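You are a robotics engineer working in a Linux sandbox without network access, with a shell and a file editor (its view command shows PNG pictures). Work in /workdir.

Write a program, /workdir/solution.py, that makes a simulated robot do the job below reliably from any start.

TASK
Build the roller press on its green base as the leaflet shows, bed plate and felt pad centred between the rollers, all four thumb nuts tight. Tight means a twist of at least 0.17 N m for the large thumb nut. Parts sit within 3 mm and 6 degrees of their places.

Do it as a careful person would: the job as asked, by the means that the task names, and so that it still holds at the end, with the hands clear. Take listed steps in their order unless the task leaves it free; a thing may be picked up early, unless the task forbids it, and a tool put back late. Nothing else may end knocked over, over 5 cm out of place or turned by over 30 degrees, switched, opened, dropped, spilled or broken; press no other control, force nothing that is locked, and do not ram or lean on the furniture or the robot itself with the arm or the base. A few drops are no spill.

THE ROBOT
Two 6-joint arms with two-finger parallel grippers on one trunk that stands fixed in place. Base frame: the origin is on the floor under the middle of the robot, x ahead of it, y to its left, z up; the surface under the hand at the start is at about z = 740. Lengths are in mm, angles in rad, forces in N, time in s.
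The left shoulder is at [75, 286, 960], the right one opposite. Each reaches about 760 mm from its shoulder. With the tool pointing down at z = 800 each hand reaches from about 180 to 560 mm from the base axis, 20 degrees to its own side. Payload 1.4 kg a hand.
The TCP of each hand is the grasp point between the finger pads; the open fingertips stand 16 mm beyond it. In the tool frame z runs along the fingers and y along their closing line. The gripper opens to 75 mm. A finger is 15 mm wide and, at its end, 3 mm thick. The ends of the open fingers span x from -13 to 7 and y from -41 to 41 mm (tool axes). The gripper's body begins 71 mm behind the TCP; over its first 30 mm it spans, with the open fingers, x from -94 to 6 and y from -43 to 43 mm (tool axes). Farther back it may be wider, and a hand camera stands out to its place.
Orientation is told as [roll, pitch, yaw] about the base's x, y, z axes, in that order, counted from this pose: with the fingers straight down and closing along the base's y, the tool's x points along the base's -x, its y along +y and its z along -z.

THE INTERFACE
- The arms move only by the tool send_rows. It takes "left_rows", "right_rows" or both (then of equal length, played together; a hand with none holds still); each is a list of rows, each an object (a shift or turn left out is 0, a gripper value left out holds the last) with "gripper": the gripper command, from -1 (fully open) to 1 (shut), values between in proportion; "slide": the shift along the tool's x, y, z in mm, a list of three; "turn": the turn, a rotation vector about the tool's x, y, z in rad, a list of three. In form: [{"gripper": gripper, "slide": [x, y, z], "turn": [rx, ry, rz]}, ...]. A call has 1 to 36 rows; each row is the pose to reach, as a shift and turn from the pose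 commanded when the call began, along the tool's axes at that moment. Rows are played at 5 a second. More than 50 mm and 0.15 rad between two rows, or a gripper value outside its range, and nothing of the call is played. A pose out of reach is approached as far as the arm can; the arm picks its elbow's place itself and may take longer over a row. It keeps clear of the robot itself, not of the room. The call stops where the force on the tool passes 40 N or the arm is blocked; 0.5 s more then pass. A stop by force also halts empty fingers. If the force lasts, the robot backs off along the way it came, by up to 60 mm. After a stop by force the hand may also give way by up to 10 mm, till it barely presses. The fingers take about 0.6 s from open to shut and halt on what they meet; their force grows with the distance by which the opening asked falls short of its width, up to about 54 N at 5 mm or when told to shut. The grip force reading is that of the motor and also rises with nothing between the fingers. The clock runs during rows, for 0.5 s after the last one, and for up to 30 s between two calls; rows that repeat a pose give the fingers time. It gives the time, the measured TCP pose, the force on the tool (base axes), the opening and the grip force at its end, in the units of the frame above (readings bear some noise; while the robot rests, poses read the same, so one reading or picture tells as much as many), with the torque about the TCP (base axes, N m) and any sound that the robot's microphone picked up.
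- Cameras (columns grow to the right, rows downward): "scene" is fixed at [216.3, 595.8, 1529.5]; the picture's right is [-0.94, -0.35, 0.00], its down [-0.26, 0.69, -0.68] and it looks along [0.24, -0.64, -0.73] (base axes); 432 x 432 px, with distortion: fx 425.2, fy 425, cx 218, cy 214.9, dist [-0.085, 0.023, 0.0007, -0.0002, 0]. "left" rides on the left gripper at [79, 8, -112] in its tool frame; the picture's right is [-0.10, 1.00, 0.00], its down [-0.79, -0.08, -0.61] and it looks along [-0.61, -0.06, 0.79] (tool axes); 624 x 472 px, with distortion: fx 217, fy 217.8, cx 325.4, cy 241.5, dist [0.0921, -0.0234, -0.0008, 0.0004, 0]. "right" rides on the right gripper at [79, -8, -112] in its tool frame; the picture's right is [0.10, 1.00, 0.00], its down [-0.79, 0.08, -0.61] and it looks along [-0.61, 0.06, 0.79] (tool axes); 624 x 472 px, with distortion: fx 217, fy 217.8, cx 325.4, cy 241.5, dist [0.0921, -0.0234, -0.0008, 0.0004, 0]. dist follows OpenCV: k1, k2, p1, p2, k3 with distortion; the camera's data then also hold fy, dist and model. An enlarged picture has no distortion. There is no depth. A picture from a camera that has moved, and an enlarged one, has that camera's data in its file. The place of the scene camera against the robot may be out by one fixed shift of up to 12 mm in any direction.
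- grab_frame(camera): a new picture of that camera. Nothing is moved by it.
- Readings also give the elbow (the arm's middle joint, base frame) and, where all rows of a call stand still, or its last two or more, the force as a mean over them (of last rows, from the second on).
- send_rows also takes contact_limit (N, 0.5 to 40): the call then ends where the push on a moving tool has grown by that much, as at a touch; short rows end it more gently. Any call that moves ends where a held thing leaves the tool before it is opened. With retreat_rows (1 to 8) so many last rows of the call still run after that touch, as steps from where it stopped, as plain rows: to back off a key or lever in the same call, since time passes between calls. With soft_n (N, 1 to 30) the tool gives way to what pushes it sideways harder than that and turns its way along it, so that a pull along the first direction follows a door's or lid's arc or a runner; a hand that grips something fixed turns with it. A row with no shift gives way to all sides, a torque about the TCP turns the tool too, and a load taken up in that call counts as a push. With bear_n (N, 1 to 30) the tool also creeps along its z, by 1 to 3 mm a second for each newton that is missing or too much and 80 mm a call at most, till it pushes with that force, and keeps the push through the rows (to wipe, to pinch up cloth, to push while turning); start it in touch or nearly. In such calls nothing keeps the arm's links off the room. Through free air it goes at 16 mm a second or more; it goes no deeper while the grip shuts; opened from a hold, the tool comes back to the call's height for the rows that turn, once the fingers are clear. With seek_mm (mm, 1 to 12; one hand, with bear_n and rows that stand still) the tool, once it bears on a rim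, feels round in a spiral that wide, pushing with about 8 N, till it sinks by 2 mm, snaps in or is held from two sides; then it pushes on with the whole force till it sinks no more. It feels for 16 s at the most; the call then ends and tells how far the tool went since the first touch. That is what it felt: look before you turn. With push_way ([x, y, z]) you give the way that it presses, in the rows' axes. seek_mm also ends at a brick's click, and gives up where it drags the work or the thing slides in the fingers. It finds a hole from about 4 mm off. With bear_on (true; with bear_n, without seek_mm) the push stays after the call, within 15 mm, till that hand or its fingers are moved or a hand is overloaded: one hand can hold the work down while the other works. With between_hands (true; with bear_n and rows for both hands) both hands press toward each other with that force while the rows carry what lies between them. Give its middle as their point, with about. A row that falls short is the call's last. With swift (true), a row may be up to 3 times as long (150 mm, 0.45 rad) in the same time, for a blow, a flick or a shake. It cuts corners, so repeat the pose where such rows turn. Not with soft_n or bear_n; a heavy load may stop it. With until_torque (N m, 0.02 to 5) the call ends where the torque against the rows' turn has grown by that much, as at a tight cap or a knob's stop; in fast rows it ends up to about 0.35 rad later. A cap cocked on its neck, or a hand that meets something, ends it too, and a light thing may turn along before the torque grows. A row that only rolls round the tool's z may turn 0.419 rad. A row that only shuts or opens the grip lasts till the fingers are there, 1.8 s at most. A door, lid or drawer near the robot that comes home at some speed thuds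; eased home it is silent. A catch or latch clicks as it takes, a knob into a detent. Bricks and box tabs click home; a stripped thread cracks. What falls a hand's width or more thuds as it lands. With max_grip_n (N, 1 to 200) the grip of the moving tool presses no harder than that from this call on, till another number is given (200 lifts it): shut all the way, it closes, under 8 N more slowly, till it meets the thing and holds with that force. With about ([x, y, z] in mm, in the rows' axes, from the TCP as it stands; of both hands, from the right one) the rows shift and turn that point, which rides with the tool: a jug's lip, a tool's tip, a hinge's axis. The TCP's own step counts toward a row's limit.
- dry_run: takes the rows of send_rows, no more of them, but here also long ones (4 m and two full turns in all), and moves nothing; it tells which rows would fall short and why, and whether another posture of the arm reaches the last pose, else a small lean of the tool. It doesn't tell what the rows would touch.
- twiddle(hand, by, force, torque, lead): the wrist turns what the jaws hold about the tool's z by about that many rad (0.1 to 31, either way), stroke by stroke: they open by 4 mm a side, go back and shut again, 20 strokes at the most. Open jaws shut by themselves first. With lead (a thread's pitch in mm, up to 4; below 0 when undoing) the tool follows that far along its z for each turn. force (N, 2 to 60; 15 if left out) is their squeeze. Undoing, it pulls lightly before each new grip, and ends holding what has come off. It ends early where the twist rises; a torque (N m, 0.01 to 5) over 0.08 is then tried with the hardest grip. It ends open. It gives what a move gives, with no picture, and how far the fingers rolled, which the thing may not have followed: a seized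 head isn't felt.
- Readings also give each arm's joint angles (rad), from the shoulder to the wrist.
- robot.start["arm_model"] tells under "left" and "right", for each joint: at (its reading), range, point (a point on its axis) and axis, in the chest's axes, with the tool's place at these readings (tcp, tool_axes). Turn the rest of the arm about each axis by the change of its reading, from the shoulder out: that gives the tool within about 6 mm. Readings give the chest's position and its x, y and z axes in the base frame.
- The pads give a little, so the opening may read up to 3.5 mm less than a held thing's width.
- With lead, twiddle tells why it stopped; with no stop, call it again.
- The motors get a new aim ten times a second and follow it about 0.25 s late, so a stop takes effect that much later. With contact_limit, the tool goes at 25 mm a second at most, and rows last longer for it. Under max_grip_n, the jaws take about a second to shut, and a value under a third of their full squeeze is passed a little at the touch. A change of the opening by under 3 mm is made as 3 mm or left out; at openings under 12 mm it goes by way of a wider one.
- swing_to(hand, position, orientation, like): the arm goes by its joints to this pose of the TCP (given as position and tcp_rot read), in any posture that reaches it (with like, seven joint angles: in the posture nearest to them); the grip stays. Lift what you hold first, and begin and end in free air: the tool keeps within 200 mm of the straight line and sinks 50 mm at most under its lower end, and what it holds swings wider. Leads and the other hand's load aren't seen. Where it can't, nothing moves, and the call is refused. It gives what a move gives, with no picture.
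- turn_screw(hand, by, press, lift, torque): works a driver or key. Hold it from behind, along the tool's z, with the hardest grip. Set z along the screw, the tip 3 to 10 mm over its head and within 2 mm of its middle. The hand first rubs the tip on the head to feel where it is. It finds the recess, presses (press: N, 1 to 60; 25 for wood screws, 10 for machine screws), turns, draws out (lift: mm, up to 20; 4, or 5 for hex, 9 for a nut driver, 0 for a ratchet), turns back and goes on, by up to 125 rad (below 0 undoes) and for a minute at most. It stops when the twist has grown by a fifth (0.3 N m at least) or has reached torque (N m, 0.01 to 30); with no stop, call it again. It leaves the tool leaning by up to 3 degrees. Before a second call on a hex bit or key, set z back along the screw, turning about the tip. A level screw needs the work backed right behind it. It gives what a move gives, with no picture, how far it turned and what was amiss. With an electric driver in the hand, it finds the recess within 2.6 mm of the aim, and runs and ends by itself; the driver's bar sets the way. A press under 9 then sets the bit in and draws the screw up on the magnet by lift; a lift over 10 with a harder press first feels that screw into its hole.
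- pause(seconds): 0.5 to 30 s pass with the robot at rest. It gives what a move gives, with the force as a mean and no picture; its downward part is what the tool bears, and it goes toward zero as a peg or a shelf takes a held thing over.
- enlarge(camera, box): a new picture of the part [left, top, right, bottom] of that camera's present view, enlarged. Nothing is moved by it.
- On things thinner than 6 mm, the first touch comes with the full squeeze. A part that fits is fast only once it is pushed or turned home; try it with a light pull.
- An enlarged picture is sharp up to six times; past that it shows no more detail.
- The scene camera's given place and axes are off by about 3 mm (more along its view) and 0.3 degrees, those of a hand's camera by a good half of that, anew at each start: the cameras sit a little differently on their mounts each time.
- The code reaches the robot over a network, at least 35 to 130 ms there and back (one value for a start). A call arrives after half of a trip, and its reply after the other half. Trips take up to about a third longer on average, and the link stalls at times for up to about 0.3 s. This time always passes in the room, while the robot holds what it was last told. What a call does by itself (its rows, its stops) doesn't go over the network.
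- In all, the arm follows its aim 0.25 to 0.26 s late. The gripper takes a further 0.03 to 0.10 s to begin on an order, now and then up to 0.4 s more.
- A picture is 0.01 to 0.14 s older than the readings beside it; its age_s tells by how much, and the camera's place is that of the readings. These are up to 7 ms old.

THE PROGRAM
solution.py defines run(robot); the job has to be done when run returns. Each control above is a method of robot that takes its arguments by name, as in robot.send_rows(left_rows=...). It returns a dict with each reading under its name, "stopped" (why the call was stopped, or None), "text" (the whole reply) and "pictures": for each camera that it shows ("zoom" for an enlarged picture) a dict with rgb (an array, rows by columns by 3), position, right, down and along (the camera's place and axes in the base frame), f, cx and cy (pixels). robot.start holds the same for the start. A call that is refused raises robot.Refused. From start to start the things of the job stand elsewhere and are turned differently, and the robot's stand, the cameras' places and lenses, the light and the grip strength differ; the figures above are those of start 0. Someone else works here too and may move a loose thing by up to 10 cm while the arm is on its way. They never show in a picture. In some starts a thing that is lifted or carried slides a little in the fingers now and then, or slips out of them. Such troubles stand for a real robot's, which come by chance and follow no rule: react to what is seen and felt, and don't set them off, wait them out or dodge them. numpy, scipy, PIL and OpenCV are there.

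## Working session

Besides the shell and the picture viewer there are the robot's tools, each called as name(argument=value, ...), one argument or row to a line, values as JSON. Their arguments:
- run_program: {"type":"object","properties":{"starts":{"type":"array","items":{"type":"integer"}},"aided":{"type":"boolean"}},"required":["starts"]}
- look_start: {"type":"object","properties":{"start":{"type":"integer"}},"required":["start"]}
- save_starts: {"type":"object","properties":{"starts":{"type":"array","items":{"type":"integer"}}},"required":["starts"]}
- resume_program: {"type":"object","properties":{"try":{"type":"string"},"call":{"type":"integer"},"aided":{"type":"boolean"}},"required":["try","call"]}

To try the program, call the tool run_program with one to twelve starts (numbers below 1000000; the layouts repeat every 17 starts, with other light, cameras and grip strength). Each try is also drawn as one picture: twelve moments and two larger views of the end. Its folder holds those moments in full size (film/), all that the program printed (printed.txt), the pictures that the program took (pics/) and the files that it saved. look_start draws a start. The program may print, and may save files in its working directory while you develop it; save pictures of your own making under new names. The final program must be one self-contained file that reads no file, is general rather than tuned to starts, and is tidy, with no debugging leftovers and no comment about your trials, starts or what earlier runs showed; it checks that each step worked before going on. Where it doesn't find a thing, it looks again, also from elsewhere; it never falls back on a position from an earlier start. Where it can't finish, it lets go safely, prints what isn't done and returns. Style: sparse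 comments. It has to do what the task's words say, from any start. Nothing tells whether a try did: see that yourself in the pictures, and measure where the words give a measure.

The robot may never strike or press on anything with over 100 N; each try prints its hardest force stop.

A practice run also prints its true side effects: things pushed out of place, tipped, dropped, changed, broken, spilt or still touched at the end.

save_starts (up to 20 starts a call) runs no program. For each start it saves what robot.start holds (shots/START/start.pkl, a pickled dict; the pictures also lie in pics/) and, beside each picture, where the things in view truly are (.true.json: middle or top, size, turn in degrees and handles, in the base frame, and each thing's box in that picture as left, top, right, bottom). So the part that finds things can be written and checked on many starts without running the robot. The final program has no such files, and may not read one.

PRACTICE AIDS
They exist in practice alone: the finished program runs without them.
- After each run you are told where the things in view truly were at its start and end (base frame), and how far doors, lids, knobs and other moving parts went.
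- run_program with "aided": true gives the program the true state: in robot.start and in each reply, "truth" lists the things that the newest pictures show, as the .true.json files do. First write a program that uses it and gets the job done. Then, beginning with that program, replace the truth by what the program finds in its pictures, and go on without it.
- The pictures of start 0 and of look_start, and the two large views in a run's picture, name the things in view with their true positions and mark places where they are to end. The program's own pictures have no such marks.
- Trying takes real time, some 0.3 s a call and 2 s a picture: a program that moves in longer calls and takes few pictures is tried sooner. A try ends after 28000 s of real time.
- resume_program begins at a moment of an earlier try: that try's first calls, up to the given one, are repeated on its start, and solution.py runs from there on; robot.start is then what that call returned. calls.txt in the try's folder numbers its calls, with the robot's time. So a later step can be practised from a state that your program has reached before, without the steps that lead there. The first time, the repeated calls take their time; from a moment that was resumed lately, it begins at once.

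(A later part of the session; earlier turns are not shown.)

```bash
cd /workdir; cat src/f_planner.py
```

```text
# ---------------------------------------------------------------- planning

NEVER, HOVER, RELAY, STROKE_STEP = 1e6, 45., 4., PI / 24
GOOD = {PLATE: 8, FELT: 9, RED: 8}


def strain(arm, T):
    """What it costs to work at these tool poses: for a stretched arm, joints near their ends and lean."""
    q = arm.solve(T, sag=False)
    free = slack(q)
    return np.where(free > 0.08, 12 * np.maximum(1.2 - q[..., 2], 0) ** 2 + 5 * np.maximum(0.25 - free, 0)
                    + 1.5 * (1 + T[..., Z, Z]), NEVER)


def cramp(arm, T, width=75):
    """What it costs to come near the robot's own body."""
    q = arm.solve(T, sag=False)
    room = arm.room(q, width)
    return np.where((room > 6) & (slack(q) > 0.05), np.maximum(20 - room, 0) ** 2 / 50, NEVER)


def slant(T, point):
    """What it costs that the hand's camera sees a point from the side, which blurs its distance."""
    sight = carry(T, [79, 0, -112]) - point
    return np.minimum(1.5 * (sight[..., :2] ** 2).sum(-1) / np.maximum(sight[..., Z], 1) ** 2, 3)


def rises(kind, seat):
    """Heights above its seat that a part passes on its way down over the studs."""
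    return np.linspace(0, STUD_TOP + 8 - seat[Z, 3] + kind.half[Z], 5)


def pads(T):
    return carry(T, PADS)


def pinch_cost(gap):
    return np.where(gap > 1.5, np.maximum(8 - gap, 0) ** 2 / 12, NEVER)


class Stop:
    """A pose in which a part is taken or left, with the cost for each arm, twin of the part and grasp.
    With skews, the fingers may also close askew and so turn the part their way."""

    def __init__(self, arms, bench, part, pose, heights=(0, HOVER), drop=None, extra=0., skews=(0.,)):
        self.arms, self.bench, self.part, self.pose, self.drop = arms, bench, part, pose, drop
        self.heights, kind = np.union1d(heights, [8]), part.kind
        R = pose @ kind.twins
        self.twins, self.grasps = np.tile(np.nonzero(R[:, Z, :3] @ kind.grasps[:, :3, Z].T < -0.45), len(skews))
        self.skews = np.repeat(skews, len(self.twins) // len(skews))
        self.tools = R[self.twins] @ kind.grasps[self.grasps]
        self.tools = spun(self.tools, self.skews, pads(self.tools))
        self.widths = kind.widths[self.grasps]
        self.costs = np.array([np.maximum(strain(arm, self.tools), strain(arm, raised(self.tools, heights[-1]))) for arm in arms])
        self.costs += extra + (self.skews != 0) + 0.15 * self.widths * np.abs(self.skews)
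        self.costs += slant(self.tools, pose[:3, 3]) * (0.3 if drop is None else 1) + NEVER * (self.widths > 60) * (drop is not None)
        for width in np.unique(kind.widths):
            some = (self.costs.min(0) < NEVER) & (self.widths == width)
            self.costs[:, some] += pinch_cost(bench.headroom(self.tools[some], width + 6))
        self.openings = np.zeros(len(self.tools))

    def best(self):
        table = np.full((len(self.arms), len(self.part.kind.grasps)), NEVER)
        for row, cost in zip(table, self.costs):
            np.minimum.at(row, self.grasps, cost)
        return table.ravel()

    def pinch(self, choice):
        """The grasp in the part's frame, with its width, the opening and the skew."""
        kind = self.part.kind
        return kind.grasps[self.grasps[choice]], self.widths[choice], self.openings[choice], self.skews[choice]

    def choose(self, a, grasp):
        return np.where(self.grasps == grasp, self.costs[a], 2 * NEVER).argmin()

    def check(self, rest):
        """Adds what a close look shows to the choices that promise most, given what the rest of the way costs."""
        total = (self.costs + rest.reshape(len(self.arms), -1)[:, self.grasps]).min(0) + NEVER * (self.openings > 0)
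        batch, kind = np.argsort(total)[:min(40, np.sum(total < total.min() + 2))], self.part.kind
        others, own = [t for t in self.bench.things if t is not self.part], [Thing(kind, self.pose)]
        for width, skew in set(zip(self.widths[batch], self.skews[batch])):
            some = batch[(self.widths[batch] == width) & (self.skews[batch] == skew)]
            T = lifted(self.tools[some], self.heights) if self.drop is None else shift(0, 0, self.heights)[:, None] @ self.tools[some]

            def gap(opening, things):
                return clearance(T.reshape(-1, 4, 4), opening, things, 8).reshape(T.shape[:2]).min(0)

            if self.drop is None:
                openings = np.minimum(width + np.array([24, 11]) + 30 * abs(skew), 75)
                costs = np.array([risk + pinch_cost(gap(w, others))
                                  + NEVER * ((gap(w, own) < 1) | (self.bench.headroom(T[0], w) < 6.5))
                                  for w, risk in zip(openings, (0, 0.7))])
            else:
                openings, shut = np.minimum(width + np.array([14, 6]), 75), gap(width, others)
                costs = np.array([risk + pinch_cost(np.minimum(gap(w, others) + 2, shut)) for w, risk in zip(openings, (0, 0.3))])
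            if skew:
                U = spun(self.pose, skew, pads(T[0]))
                costs += NEVER * (np.min([t.gap(kind, U, 3) for t in others], 0) < 3)
                costs += NEVER * (self.bench.sunk(kind, U) > max(self.bench.sunk(kind, self.pose), 0) + 2)
            self.openings[some] = openings[costs.argmin(0)]
            for cost, arm in zip(self.costs, self.arms):
                cost[some] += costs.min(0) + cramp(arm, T, openings[0]).max(0)


def cheapest(start, goals, relays, risks):
    """The cheapest chain of up to four moves, each as (arm, stop, choice, next stop, choice), and its cost."""
    stops, first = [start] + goals + relays, 1 + len(goals)
    table, risks = np.array([s.best() for s in stops]), np.tile(risks, len(start.arms))
    while True:
        togo, levels = np.r_[NEVER, np.zeros(len(goals)), np.full(len(relays), NEVER)], []
        for _ in range(4 if relays else 1):
            leave = table + togo[:, None]
            total = table + leave.min(0) + risks
            levels.append((total.argmin(1), leave.argmin(0), leave.min(0)))
            togo = np.r_[NEVER, np.zeros(len(goals)), total.min(1)[first:] + RELAY]
        cost, at, moves, sure = total[0].min(), 0, [], True
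        if cost >= NEVER:
            return NEVER, []
        for choice, target, onward in levels[::-1]:
            a, grasp = divmod(choice[at], len(start.part.kind.grasps))
            move, to = [start.arms[a]], target[choice[at]]
            for k, rest in ((at, onward + risks), (to, table[at] + risks)):
                move += [stops[k], stops[k].choose(a, grasp)]
                if not stops[k].openings[move[-1]]:
                    stops[k].check(rest)
                    table[k], sure = stops[k].best(), False
            moves.append(move)
            at = to
            if at < first:
                break
        if sure:
            return cost, moves


def free_spots(bench, part, things, count=14):
    """Places on the board with the most room round them, spread over the arms' common reach."""
    P = np.array([(x, y, BOARD + 5) for x in range(250, 520, 15) for y in range(-360, 361, 15)], float)
    room = np.min([bench.inward(P) + 25] + [t.kind.shape.distance(carry(inv(t.pose), P)) for t in things], 0)
    worth = np.where(room > min(part.kind.radius, 45) + 14, np.minimum(room, part.kind.radius + 45) - 0.05 * np.abs(P[:, Y])
                     - 0.05 * np.abs(P[:, X] - 370), -NEVER)
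    spots = []
    while len(spots) < count and worth.max() > -NEVER:
        spots.append(P[worth.argmax()] - [0, 0, 5])
        worth[norm(P[:, :2] - spots[-1][:2], axis=1) < 55] = -NEVER
    return spots


def resting_stops(arms, bench, part, rests, reserved=()):
    kind, stops, things = part.kind, [], [t for t in bench.things if t is not part] + list(reserved)
    for spot, rest in itertools.product(free_spots(bench, part, things), rests):
        for yaw in np.arange(6) * PI / 6 if kind not in (SPACER, NUT) else [0]:
            pose = shift(*spot) @ turn(Z, yaw) @ rest
            gap = min(t.gap(kind, pose, 3) for t in things)
            if gap > 12 and bench.inward(carry(pose, kind.corners)).min() > 6:
                stops.append(Stop(arms, bench, part, pose, extra=1.0 * (rest[Z, 3] > 22)))
    return stops


def seat_stops(arms, bench, part, base, seat):
    kind = part.kind
    return [Stop(arms, bench, part, raised(base @ seat, drop), rises(kind, raised(seat, drop)), drop, 0.25 * drop * (kind is not NUT))
            for drop in ((THREAD,) if kind is NUT else (0, 3, 6, 10))]


def plan(arms, bench, part, goals, relayed):
    """Moves that bring a part to one of the goals, straight or by way of other places."""
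    kind, relays, skews = part.kind, [], [0.]
    if relayed:
        rests = kind.rests[:1] if part.pose[Z, Z] > 0.9 or kind not in (BLACK, BRASS, RED) else kind.rests
        relays = resting_stops(arms, bench, part, rests)
        skews = [0.] + [s * a for s in (1, -1) for a in {PLATE: (.15, .26), FELT: (.15, .26)}.get(kind, (.25, .5))
                        if kind not in (SPACER, NUT, DRIVE, PLAIN)]
    return cheapest(Stop(arms, bench, part, part.pose, skews=skews), goals, relays, kind.risks)


def odd_grasp(arms, bench, part):
    """The best of many chance grasps, for a part that lies too awkwardly for the usual ones: cost, arm and pinch."""
    kind, n, best = part.kind, 20000, (NEVER, None, None)
    others = [t for t in bench.things if t is not part]
    for (closing, half, spots, _, risk), skew in itertools.product(kind.faces, (0, -.2, .2, -.4, .4)):
        width, plane = 2 * np.abs(closing[:3, Y]) @ half, 1 - np.abs(closing[:3, Y])
        opening = min(width + 11 + 30 * abs(skew), 75)
        if abs(skew) * width > 14 or skew and kind not in (BLACK, BRASS, RED, PLATE, FELT):
            continue
        tips = (spots[RNG.integers(len(spots), size=n)] + RNG.uniform(-1, 1, (n, 3)) * np.minimum(half + 9, 24)) * plane
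        G = shift(*tips.T) @ closing @ turn(Y, RNG.uniform(-PI, PI, n)) @ shift(0, 0, -FINGER[0, 0])
        twins = kind.twins[RNG.integers(len(kind.twins), size=n)]
        keep = (part.pose @ twins @ G)[:, Z, Z] < -0.45
        G, twins = G[keep], twins[keep]
        T = part.pose @ twins @ G
        poor, count = kind.insecurity(inv(part.pose @ twins) @ lifted(T, 1.), half)
        cost = risk + 1.5 * poor + NEVER * (count < 4) + (1 + 0.15 * width * abs(skew)) * (skew != 0)
        T = spun(T, skew, pads(T))
        strains = np.array([np.maximum(strain(arm, T), strain(arm, lifted(T, HOVER))) for arm in arms])
        points = hand_points(opening)
        H = carry(T, points)
        room = (H[..., Z] - bench.ground(H) - np.clip(-0.06 * points[:, Z], 0, 3)).min(1)
        cost += strains.min(0) + np.where(room > -0.5, 0.4 * np.maximum(2.5 - room, 0) ** 2, NEVER)
        for i in np.argsort(cost)[:300]:
            if cost[i] < best[0]:
                arm, path = arms[strains[:, i].argmin()], lifted(T[i], np.array([0, 8, HOVER]))
                turned = spun(part.pose, skew, pads(T[i]))
                if clearance(path, opening, [part], 8).min() > 1 and bench.sunk(kind, turned) < max(bench.sunk(kind, part.pose), 0) + 2:
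                    total = cost[i] + cramp(arm, path, opening).max() + pinch_cost(clearance(path, opening, others, 8).min())
                    best = min(best, (total, arm, (twins[i] @ G[i], width, opening, skew)), key=lambda b: b[0])
    return best


def shove_way(arms, bench, part):
    """The best of many chance ways to push a part nearer with shut fingers: arm, first tool pose and shift."""
    kind, p, n, best = part.kind, part.pose[:3, 3], 4000, (NEVER, None, None, None)
    others, P = [t for t in bench.things if t is not part], carry(part.pose, kind.cloud[:, :3])
    for arm, way in itertools.product(arms, turn(Z, np.arange(36) * PI / 18)[:, :3, X]):
        moved, out = shift(*np.outer([20, 45, 70], way).T) @ part.pose, (p - arm.foot[:3, 3])[:2]
        if (way[:2] @ out > 0 or bench.sunk(kind, moved).max() > max(bench.sunk(kind, part.pose), 0) + 2
                or min(t.gap(kind, moved, 3).min() for t in others) < 4):
            continue
        T = (turn(Z, np.arctan2(out[Y], out[X]) + RNG.normal(0, 0.4, n)) @ turn(Y, -RNG.uniform(0, 1.1, n))
             @ turn(Z, RNG.uniform(-2.2, 2.2, n)) @ DOWN)
        tips = carry(T, hand_points(0)[:8])
        back = ((p - P) @ way + kind.cloud[:, 3]).max() + 7 + np.ptp(tips @ way, axis=1) / 2
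        spot = p - tips.mean(1) - np.outer(back, way)
        T = shift(spot[:, X], spot[:, Y], P[:, Z].min() + 2.5 - tips[..., Z].min(1)) @ T
        paths = np.array([raised(T, 25), T, shift(*40 * way) @ T, shift(*85 * way) @ T])
        cost = strain(arm, paths).max(0) + NEVER * (bench.headroom(paths, 0).min(0) < 6) + 0.3 * norm(out + 70 * way[:2])
        for i in np.argsort(cost)[:20]:
            if cost[i] < best[0] and clearance(paths[:2, i], 0, [part], 8).min() > 3:
                total = cost[i] + cramp(arm, paths[:, i], 0).max() + pinch_cost(clearance(paths[:, i], 0, others, 8).min())
                best = min(best, (total, arm, T[i], 85 * way), key=lambda b: b[0])
    return best[1:]


def sweeping(base, goal):
    """The base at some places on its way to a goal."""
    return [Thing(BASE, B) for B in between(base.pose, goal, np.array([.25, .5, .75, 1]))]


def in_the_way(bench, base, goal):
    ghosts = sweeping(base, goal)
    return [t for t in bench.things if t is not base
            and min(g.gap(t.kind, t.pose, 4) for g in ghosts) < min(14, base.gap(t.kind, t.pose, 4) - 1)]


def site(arms, bench, base):
    """Where the base is best to work on, of the places that both hands can bring it to; None if it may stay."""
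    def reach(B):
        studs = carry(B, [(x, y, 0) for x, y in STUDS])
        far = np.array([norm(studs[:, :2] - arm.foot[:2, 3], axis=1) for arm in arms])
        return max(far.min(0).max(), 475) + 0.4 * max(far.max(), 550) + 0.05 * norm((B - base.pose)[:2, 3])

    best, least = None, reach(base.pose) - 10
    for goal in sorted((shift(x, y) @ base.pose for x in range(0, -151, -10) for y in range(-60, 61, 15)), key=reach):
        if reach(goal) < least and bench.inward(carry(goal, BASE.corners)).min() > 0:
            cost = reach(goal) + sum({NUT: 12, RED: 20, BLACK: 20, BRASS: 20, SPACER: 20}.get(t.kind, NEVER) for t in in_the_way(bench, base, goal))
            if cost < least and all(wall_grip(arm, bench, base, goal) is not None for arm in arms):
                best, least = goal, cost
    return best


def wall_grip(arm, bench, base, goal):
    """How an arm takes the base's wall on its side, in the base's frame."""
    side, near = arm.side * np.sign(base.pose[Y, X]), -np.sign(base.pose[X, Y])
    G = np.array([shift(72 * side, y * near, 45) @ turn(Z, yaw) @ turn(Y, pitch) @ DOWN @ shift(0, 0, -12)
                  for y in (0, 8, 16) for yaw in (PI / 2, -PI / 2) for pitch in np.radians(np.arange(-54, 55, 6))])
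    cost = sum(strain(arm, raised(B @ G, h)) for B in (base.pose, goal) for h in (0, 80)) + 0.1 * np.abs(G[:, Y, 3])
    cost += pinch_cost(np.min([bench.clearance(raised(base.pose @ G, h), 28) for h in (0, 20, 50)], 0))
    cost += NEVER * ~arm.allows(arm.solve(goal @ G))
    return G[cost.argmin()] if cost.min() < 30 else None


def strokes(arms, bench, nut):
    """The widest swing round a nut that an arm can make: the arm and its tool poses, clockwise."""
    angles, best = np.arange(0, 4 * PI, STROKE_STEP), (0., None, None)
    others = [t for t in bench.things if t is not nut]
    for arm, tilt in itertools.product(arms, np.radians([0, 8, 16, 24, 32, 40])):
        G = shift(0, 0, -2.5 + 4 * np.sin(tilt)) @ turn(Y, -tilt) @ DOWN @ shift(5 * np.tan(tilt), 0, -FINGER[0, 0])
        T = shift(*nut.pose[:3, 3]) @ turn(Z, -angles) @ G
        q = arm.solve(T)
        ok = arm.allows(q, 0.1) & (q[:, 2] > 0.75)
        ok[ok] = (clearance(T[ok], 40, others, 8) > 2) & arm.allows(arm.solve(raised(T[ok], 35)))
        runs = np.split(np.arange(len(T)), np.flatnonzero(~(ok[1:] & ok[:-1]) | (np.abs(np.diff(q, axis=0)).max(1) > 0.5)) + 1)
        run = max(runs, key=len)
        run = run[max(0, len(run) - 28) // 2:][:28]
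        worth = (angles[run[-1]] - angles[run[0]]) * (1 - 0.6 * tilt) * min(1, q[run, 2].min())
        if worth > best[0]:
            best = worth, arm, T[run]
    return best[1:]
```

```bash
cd /workdir; cat src/c_vision.py src/g_finding.py
```

```text
# ---------------------------------------------------------------- pictures

class View:
    """An undistorted picture with the place of its camera and the things that block its sight."""

    def __init__(self, picture, pose, blockers=(), wood=None):
        self.rgb, self.pose, self.blockers, self.wood = picture['rgb'], pose, list(blockers), wood
        self.f, self.centre = picture['f'], np.array([picture['cx'], picture['cy']])
        self.size = np.array(self.rgb.shape[1::-1])
        self.tone = np.sqrt(self.rgb.astype(np.float32) + 4)
        smooth = cv2.GaussianBlur(self.tone, (0, 0), 0.9)
        self.gx, self.gy = cv2.Scharr(smooth, -1, 1, 0) / 32, cv2.Scharr(smooth, -1, 0, 1) / 32
        self.noise = float(np.median(norm(self.gx[::3, ::3], axis=2))) + 0.01
        self.maps = {}

    @property
    def eye(self):
        return self.pose[:3, 3]

    def coarser(self, scale):
        if scale > 0.85:
            return self
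        cx, cy = (self.centre + 0.5) * scale - 0.5
        rgb = cv2.resize(self.rgb, None, fx=scale, fy=scale, interpolation=cv2.INTER_AREA)
        return View(dict(rgb=rgb, f=self.f * scale, cx=cx, cy=cy), self.pose, self.blockers, self.wood)

    def pixels(self, P):
        return self.centre + self.f * P[..., :2] / np.maximum(P[..., 2:], 1)

    def project(self, P):
        return self.pixels(carry(inv(self.pose), P))

    def inside(self, uv, margin=3):
        return ((uv > margin) & (uv < self.size - 1 - margin)).all(-1)

    def tints(self, rgb):
        """Redness, yellowness and brightness as against the board's wood."""
        r, g, b = np.moveaxis(np.log((rgb + 4) / (self.wood + 4)), -1, 0)
        return np.stack([r - g, g - b, g], -1)

    def colours(self, P, others=()):
        """The picture's colours at a grid of points; not a number where these are out of sight."""
        flat = P.reshape(-1, 3)
        uv = self.project(flat).astype(np.float32)
        seen = self.inside(uv, 1) & (self.rgb.max(2) > 0)[tuple(np.clip(uv.round().astype(int), 0, self.size - 1).T[::-1])]
        seen[seen] = self.free(flat[seen], others)
        rgb = cv2.remap(self.rgb.astype(np.float32), uv.reshape(P.shape[:2] + (2,)), None, cv2.INTER_LINEAR)
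        return np.where(seen.reshape(P.shape[:2] + (1,)), rgb, np.nan)

    def free(self, P, others=()):
        seen = np.ones(len(P), bool)
        for shape, T, grow in self.blockers + list(others):
            back = inv(T)
            seen &= ~shape.hides(carry(back, self.eye), carry(back, P), grow)
        return seen

    def edges(self, shape, T, others=(), spacing=5):
        """The visible edge points of a shape: own coordinates, pixels, normals in the picture, weights."""
        eye = carry(inv(T), self.eye)
        P, D = shape.outline(eye, max(1., spacing * norm(eye) / self.f))
        M = inv(self.pose) @ T
        C, D = carry(M, P), D @ M[:3, :3].T
        uv = self.pixels(C)
        t = D[:, :2] - (uv - self.centre) / self.f * D[:, 2:]
        weight = norm(t, axis=1)
        keep = np.flatnonzero((C[:, 2] > 15) & (weight > 0.15) & self.inside(uv))
        keep = keep[~shape.hides(eye, P[keep]) & self.free(carry(T, P[keep]), others)]
        t = unit(t[keep])
        return P[keep], uv[keep], np.c_[-t[:, 1], t[:, 0]], np.minimum(1, weight[keep])

    def match(self, uv, normal, spread):
        """How far along each normal the likeliest edge lies, and how clear it is."""
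        reach = int(2 * spread + 1.5)
        steps = np.arange(-reach - 1, reach + 2)
        along = np.c_[normal[:, 1], -normal[:, 0]]
        gx = gy = 0
        for side in (-1.5, 0, 1.5):
            at = ((uv + side * along)[:, None] + steps[:, None] * normal[:, None]).astype(np.float32)
            gx = gx + cv2.remap(self.gx, at, None, cv2.INTER_LINEAR) / 3
            gy = gy + cv2.remap(self.gy, at, None, cv2.INTER_LINEAR) / 3
        across, askew = (norm(gx * n[:, 0, None, None] + gy * n[:, 1, None, None], axis=2) for n in (normal, along))
        a, b, c = across[:, :-2], across[:, 1:-1], across[:, 2:]
        clear = np.maximum(b - 1.5 * askew[:, 1:-1] - self.noise, 0) * ((b >= a) & (b > c))
        clear /= clear + 4 * self.noise
        offset = steps[1:-1] + np.clip(0.5 * (a - c) / np.minimum(a - 2 * b + c, -1e-9), -1, 1)
        best = np.arange(len(uv)), (clear * np.sqrt(b) * np.exp(-0.5 * (steps[1:-1] / spread) ** 2)).argmax(1)
        return offset[best], clear[best]

    def edge_maps(self, blur):
        """Edge strength for twelve directions."""
        if blur not in self.maps:
            smooth = cv2.GaussianBlur(self.tone, (0, 0), max(0.9, 0.4 * blur))
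            gx, gy = cv2.Scharr(smooth, -1, 1, 0) / 32, cv2.Scharr(smooth, -1, 0, 1) / 32
            xx, yy, xy = (cv2.transform(a * b, np.ones((1, 3))) for a, b in ((gx, gx), (gy, gy), (gx, gy)))
            floor, maps = float(np.median(np.sqrt(xx + yy)[::3, ::3])) + 0.01, []
            for k in range(12):
                c, s = float(np.cos(k * PI / 12)), float(np.sin(k * PI / 12))
                across = np.maximum(xx * (c * c) + yy * (s * s) + xy * (2 * c * s), 0)
                e = np.maximum(np.sqrt(across) - 2 * np.sqrt(np.maximum(xx + yy - across, 0)) - floor, 0)
                maps.append(cv2.GaussianBlur(e / (e + 4 * floor), (0, 0), blur / 2))
            self.maps[blur] = np.array(maps)
        return self.maps[blur]

    def slide(self, uv, normal, reach, blur, tinted=None):
        """The shift in the picture that lays these edge points best on edges, and its score.
        tinted: points within the outline, and a map of where the colour suits them."""
        way = np.round(np.arctan2(normal[:, 1], normal[:, 0]) * 12 / PI).astype(int) % 12
        steps = np.arange(-(reach // blur), reach // blur + 1) * blur

        def cells(points):
            u, v = (np.clip(np.round(points[:, k, None] + steps).astype(int), 0, self.size[k] - 1) for k in (0, 1))
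            return v[:, :, None], u[:, None, :]

        score = self.edge_maps(blur)[(way[:, None, None],) + cells(uv)].mean(0)
        if tinted:
            score = score * (0.3 + tinted[1][cells(tinted[0])].mean(0))
        i, j = np.unravel_index(score.argmax(), score.shape)
        return score[i, j], steps[[j, i]]


class Fit:
    """The pose of a shape, fitted to the edges in some views.
    doubt: how far it may stray, in its own axes or in those of the pose about."""

    def __init__(self, views, shape, T, doubt=None, others=(), spreads=(8, 5, 3, 2, 1.5, 1.2), guess=None, about=None):
        first, self.score, self.count, self.info = T if guess is None else guess, 0., 0, np.eye(6) * 1e-4
        hold = np.diag(np.full(6, 1e-4) if doubt is None else 1 / np.square(doubt))
        if about is not None:
            A = to_vector(inv(about) @ first @ to_pose(1e-4 * np.eye(6)) @ inv(first) @ about) / 1e-4
            hold = A @ hold @ A.T
        for spread in spreads:
            seen = []
            for view in views:
                P, uv, n, w = view.edges(shape, T, others)
                if len(P) > 3:
                    offset, clear = view.match(uv, n, spread)
                    seen.append((view, P, n, (n * uv).sum(1) + offset, clear, w))
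            for k in range(3 if seen else 0):
                self.info, pull, hits, total = np.zeros((6, 6)), np.zeros(6), 0, 0
                for view, P, n, goal, clear, w in seen:
                    M = inv(view.pose) @ T
                    C = carry(M, P)
                    miss = goal - (n * view.pixels(C)).sum(1)
                    a = np.c_[n, -(n * C[:, :2]).sum(1) / C[:, 2]] * view.f / C[:, 2:] @ M[:3, :3]
                    J = np.c_[a, np.cross(P, a)]
                    trust = w * clear / (1 + (miss / (0.6 * spread * 0.8 ** k)) ** 2) ** 2
                    self.info += J.T @ (J * trust[:, None])
                    pull += J.T @ (trust * miss)
                    hits, total = hits + w @ (np.minimum(1, 2 * clear) * (np.abs(miss) < 1.2)), total + w.sum()
                self.score, self.count = hits / total, total
                T = T @ to_pose(np.linalg.solve(self.info + hold, pull + hold @ to_vector(inv(T) @ first)))
        self.pose = T


def sweep(view, shape, T, reach, roll, others=(), keep=3):
    """Poses that fit best when the camera's aim is off by up to reach (px) and roll."""
    P, uv, n, _ = view.edges(shape, T, others, 9)
    if len(P) < 12:
        return []
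    middle, found = carry(T, P.mean(0)), []
    sight, distance = unit(middle - view.eye), norm(middle - view.eye)
    span = norm(uv - uv.mean(0), axis=1).max()
    blur = int(np.clip(reach / 14, 2, 7))
    step = 1.5 * blur / span
    for angle in np.arange(-int(roll / step), int(roll / step) + 1) * step:
        for scale in (1 - step, 1, 1 + step) if roll > 0.05 else (1,):
            about = shift(*(view.eye + sight * distance * scale)) @ to_pose(np.r_[0, 0, 0, angle * sight])
            U = about @ shift(*-middle) @ T
            moved = view.project(carry(U, P))
            score, d = view.slide(moved, n, int(reach), blur)
            a, b = (unit(view.pose[:3, :3] @ np.r_[moved.mean(0) + e - view.centre, view.f]) for e in (0, d))
            found.append((score, shift(*view.eye) @ to_pose(np.r_[0, 0, 0, np.cross(a, b)]) @ shift(*-view.eye) @ U))
    return [U for _, U in sorted(found, key=lambda f: -f[0])[:keep]]


def search(view, shape, poses, reach, others=(), keep=3, core=None, suits=None):
    """The best of these poses, each shifted level by up to reach (mm) to where it fits the picture."""
    found = []
    for T in poses:
        P, uv, n, _ = view.edges(shape, T, others, 7)
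        if len(P) >= 8:
            middle = carry(T, P.mean(0))
            pixels = reach * view.f / norm(middle - view.eye)
            tinted = None if core is None else (view.project(carry(T, core)), suits)
            score, d = view.slide(uv, n, int(pixels), int(np.clip(pixels / 10, 2, 5)), tinted)
            ray = view.pose[:3, :3] @ np.r_[view.project(middle) + d - view.centre, view.f]
            found.append((score, shift(*(view.eye + ray * (middle - view.eye)[Z] / ray[Z] - middle)) @ T))
    return [U for _, U in sorted(found, key=lambda f: -f[0])[:keep]]


# ---------------------------------------------------------------- finding things

LIKELY, SURE = 0.4, 0.6


def grid(z, step):
    """Points all over the part of the table that the arms can reach."""
    x, y = np.meshgrid(np.arange(170, 760, step), np.arange(-560, 700, step), indexing='ij')
    return np.stack([x, y, np.full(x.shape, z)], -1).astype(float)


def box_corners(middle, half):
    return np.asarray(middle) + np.array(list(itertools.product((1, -1), repeat=3))) * half


def spot_base(look):
    """Finds the base by its green; look gives a view that holds some points."""
    P = grid(BOARD + 20, 5)
    rgb = look(None).colours(P) + 8
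    green = np.log(rgb[..., 1] / rgb[..., 0])
    green = np.nan_to_num(np.clip(green - np.nanpercentile(green, 75) - 0.15, 0, 0.3))
    middle = P.reshape(-1, 3)[cv2.GaussianBlur(green, (0, 0), 9).argmax()]
    view = look(box_corners(middle + [0, 0, 30], [150, 150, 60]))
    poses = shift(middle[X], middle[Y], BOARD) @ turn(Z, np.arange(30) * PI / 30)
    fits = [Fit([view], BASE.shape, T, [30, 30, 15, .05, .05, .2]) for T in search(view, BASE.shape, poses, 50, keep=5)]
    fit = max(fits, key=lambda f: f.score, default=None)
    if fit and fit.score > 0.5:
        show(view, BASE, fit, (), 'spot')
        return shift(*fit.pose[:2, 3], BOARD) @ turn(Z, heading(fit.pose))


def wood_colour(views, base):
    ring = carry(base, [(x, y, 0) for x in range(-130, 131, 6) for y in range(-82, 83, 6) if abs(x) > 115 or abs(y) > 68])
    return np.nanmedian(np.hstack([v.colours(ring[None], [(BASE.shape, base, 2)]) for v in views])[0], 0)


def wood_votes(view, base):
    """For each point of the table: how much this view says that the board is there, and how much it says at all."""
    P = grid(BOARD, 3)
    wooden = likeness(view.tints(view.colours(P, [(BASE.shape, base, 3)])), np.array(WOOD))
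    weight = np.isfinite(wooden) * ((view.eye[Z] - BOARD) * 300 / ((P - view.eye) ** 2).sum(-1)) ** 3
    return np.array([np.nan_to_num(wooden) * weight, weight])


def board_outline(votes):
    lead = cv2.resize(votes[0] / (votes[1] + 1e-9), None, fx=3, fy=3)
    mask = cv2.morphologyEx((cv2.GaussianBlur(lead, (0, 0), 3) > 0.45).astype(np.uint8), cv2.MORPH_OPEN, np.ones((25, 25)))
    largest = max(cv2.findContours(mask, cv2.RETR_EXTERNAL, cv2.CHAIN_APPROX_SIMPLE)[0], key=cv2.contourArea)
    a, b, c, _ = cv2.boxPoints(cv2.minAreaRect(largest))[:, ::-1] + grid(0, 3)[0, 0, :2] - 1
    return shift(*(a + c) / 2, BOARD) @ turn(Z, np.arctan2(*(b - a)[::-1])), np.array([norm(b - a), norm(c - b)]) / 2


def blobs(view, bench):
    """Patches that are neither board nor table nor a known thing, as their points and tints."""
    P = grid(BOARD + 3, 3)
    tints = view.tints(view.colours(P, [(t.kind.shape, t.pose, 5) for t in bench.things]))
    inward, seen = bench.inward(P), np.isfinite(tints[..., 2])
    on, off = (norm(tints[..., :2] - back, axis=2) / width for back, width in (((0, 0), 0.12), ((-.19, -.26), 0.075)))
    light = np.clip(np.nan_to_num(tints[..., 2], nan=-0.2) * 50 + 200, 0, 255).astype(np.uint8)
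    contrast = np.abs(light - cv2.medianBlur(light, 21).astype(float)) / 14
    odd = np.where(inward > 0, np.maximum(on, contrast * (inward > 8)), np.maximum(off, contrast * (inward < -8))) > 1
    odd &= seen & (inward > -70) & (norm(P[..., :2] - view.eye[:2], axis=2) < 0.8 * (view.eye[Z] - BOARD))
    odd &= bench.inward(P + [36, 0, 0]) > np.where(P[..., X] < bench.board[X, 3] - bench.half.min(), 0, -NEVER)
    count, labels = cv2.connectedComponents((cv2.GaussianBlur(odd.astype(np.float32), (0, 0), 1.5) > 0.55).astype(np.uint8))
    found = sorted((labels == k for k in range(1, count)), key=lambda m: -m.sum())
    return [(P[m], tints[m]) for m in found if m.sum() >= 6]


def lying_ways(kind, spot, bench):
    """Poses in which a part may lie at a spot: flat, or leaning on the board's edge."""
    inward, flat, leaning = bench.inward(spot), [], []
    uphill = unit(np.array([bench.inward(spot + e) - bench.inward(spot - e) for e in AXES]))
    for rest in kind.rests:
        alike = np.sum((rest @ kind.twins)[:, Z, :3] @ rest[Z, :3] > 0.999)
        radius = norm(carry(rest, kind.corners)[:, :2], axis=1).max()
        count = int(2 * PI / alike * radius / 5.5) + 1
        turned = turn(Z, np.arange(count) * 2 * PI / alike / count) @ rest
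        levels = [BOARD + 6 * (kind in PROPPED)] * int(inward > -25) + [TABLE] * int(inward < 25)
        flat += [shift(*spot[:2], z) @ T for z in levels for T in turned]
        for lean in (0.15, 0.3, 0.45) if abs(inward) < radius + 15 and rest[Z, 3] < 20 else ():
            for T in to_pose(np.r_[0, 0, 0, lean * np.cross(uphill, AXES[Z])]) @ turned:
                P = carry(T, kind.corners)
                if 7 < np.ptp(P @ uphill) * np.sin(lean) < 26:
                    leaning.append(shift(*spot[:2], TABLE - P[:, Z].min()) @ T)
    return flat, leaning


def judge(view, kind, T, others):
    """How well edges on all sides and colour bear out a pose, from 0 to 1, and the edges found less those missed."""
    _, uv, n, w = view.edges(kind.shape, T, others)
    tints = view.tints(view.colours(carry(T, kind.core)[None], others)[0])
    seen = np.isfinite(tints[:, 0])
    if seen.mean() < 0.6 or len(uv) < 12:
        return 0., 0.
    offset, clear = view.match(uv, n, 1.2)
    hit = np.minimum(1, 2 * clear) * (np.abs(offset) < 1.2)
    r = np.linalg.svd(uv - uv.mean(0), full_matrices=False)[0] * np.sqrt(len(uv))
    J = np.c_[n, n[:, :1] * r, n[:, 1:] * r]
    found, possible = (J.T @ (J * k[:, None]) / w.sum() + 0.01 * np.eye(6) for k in (w * hit, w))
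    weakest = np.linalg.eigvals(np.linalg.solve(possible, found)).real.min()
    colour = min(1, likeness(tints[seen], kind.colour).mean() / 0.35)
    return (0.7 * w @ hit / w.sum() + 0.3 * weakest) * colour, w @ (hit - 0.4) * colour


def settle(view, thing, others, reach=0.):
    """Fits a thing that lies flat, or one that leans, from a rough pose."""
    kind, T, up = thing.kind, thing.pose, np.abs(thing.pose[Z, :3])
    height = 8 if kind in PROPPED else 1 if thing.flat else 6
    doubt = np.r_[20 - (20 - height) * up, 0.015 + 0.2 * np.maximum(up, 0.7 * (not thing.flat))]
    turned = spun(T, np.linspace(-6, 6, 9) / max(kind.radius, 30))
    starts = [T] + (search(view, kind.shape, turned, reach, others, 3) if reach else [])
    return max((Fit([view], kind.shape, U, doubt, others, (5, 3, 2, 1.5, 1.2), T) for U in starts), key=lambda f: f.score)


def recognise(view, kind, spot, reach, bench, others):
    """The best fit of a part near a spot: its rating, the weight of its edges and the thing."""
    view = view.coarser(kind.detail * norm(spot - view.eye) / view.f)
    suits, found = likeness(view.tints(cv2.blur(view.rgb.astype(np.float32), (3, 3))), kind.colour), []
    for flat, poses in zip((True, False), lying_ways(kind, spot, bench)):
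        fits = [settle(view, Thing(kind, T, flat), others) for T in search(view, kind.shape, poses, reach, others, 6, kind.core, suits)]
        for fit in sorted(fits, key=lambda f: -f.score)[:2]:
            T = settle(view, Thing(kind, fit.pose, flat), others, 4).pose
            sides = [(*judge(view, kind, U, others), U) for U in [T, T @ turn(X, PI)][:1 + (kind in (BLACK, BRASS))]]
            rating, weight, T = max(sides, key=lambda s: s[1] + 2 * s[2][Z, Z])
            aloft, ends = -bench.sunk(kind, T), carry(T, 0.9 * kind.corners)
            propped = flat and kind in PROPPED
            unlikely = not flat or abs(T[Z, X]) > 0.9 and kind is not SPACER or abs(T[Z, Z]) < 0.5 and kind is NUT
            rating -= 0.05 * (unlikely + max(-3 - aloft, aloft - 3 - 10 * propped, 0))
            if not (view.inside(view.project(ends)) & view.free(ends)).all():
                rating = min(rating, LIKELY + 0.08)
            found.append((rating, weight / kind.detail, Thing(kind, T, flat)))
    return max(found, key=lambda f: f[0], default=(0., 0., None))


def scan(wide, look, bench, wanted, hints, blind=None):
    """Adds to the bench the wanted parts that a view shows, and to the hints those that are in doubt.
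    look gives a close view of some points; blind is a place to try even if nothing stands out there."""
    tried, earlier = [], list(hints)
    while wanted:
        kinds = [k for k in KINDS if k in wanted]
        spots = [(P.mean(0), 2 * norm(P - P.mean(0), axis=1).max() + 8, tints) for P, tints in blobs(wide, bench)]
        spots = [(p, size, [k for k in kinds if k.half.max() < size < 4 * k.half.max() + 100
                            and likeness(tints, k.colour).sum() * 9 > 0.1 * np.sort(2 * k.half)[::2].prod()])
                 for p, size, tints in spots] + [(blind, 300, kinds)] * (blind is not None)
        for spot, size, kinds in spots:
            if kinds and all(norm(spot - p) > 8 for p in tried):
                tried.append(spot)
                spot = spot + (wide.eye - spot) * 12 / (wide.eye - spot)[Z]
                reaches = [np.clip(size / 2 - k.half.max(), 8, 45) + 14 for k in kinds]
                view = look(box_corners(spot, [max(k.radius + r for k, r in zip(kinds, reaches))] * 2 + [10]))
                found = [recognise(view, k, spot, r, bench, blockers(view, bench.things)) for k, r in zip(kinds, reaches)]
                rating, _, thing = max(found, key=lambda f: (f[0] > LIKELY) * f[1] + f[0])
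                note('    blob', spot[:2].round(), round(size), [k.name[:7] for k in kinds], '%.2f' % rating, thing and thing.kind.name)
                if rating > LIKELY:
                    rating += 0.1 * sum(t.kind is thing.kind and norm((t.pose - thing.pose)[:3, 3]) < 5 for _, t in earlier)
                if rating >= SURE:
                    thing.rating = rating
                    bench.things.append(thing)
                    wanted.remove(thing.kind)
                    break
                if rating > LIKELY:
                    hints.append((rating, thing))
        else:
            break


def blockers(view, things):
    return [(t.kind.shape, t.pose, 0.5) for t in things
            if view.inside(view.project(t.pose[:3, 3]), -1.5 * t.kind.radius * view.f / norm(t.pose[:3, 3] - view.eye))]
```

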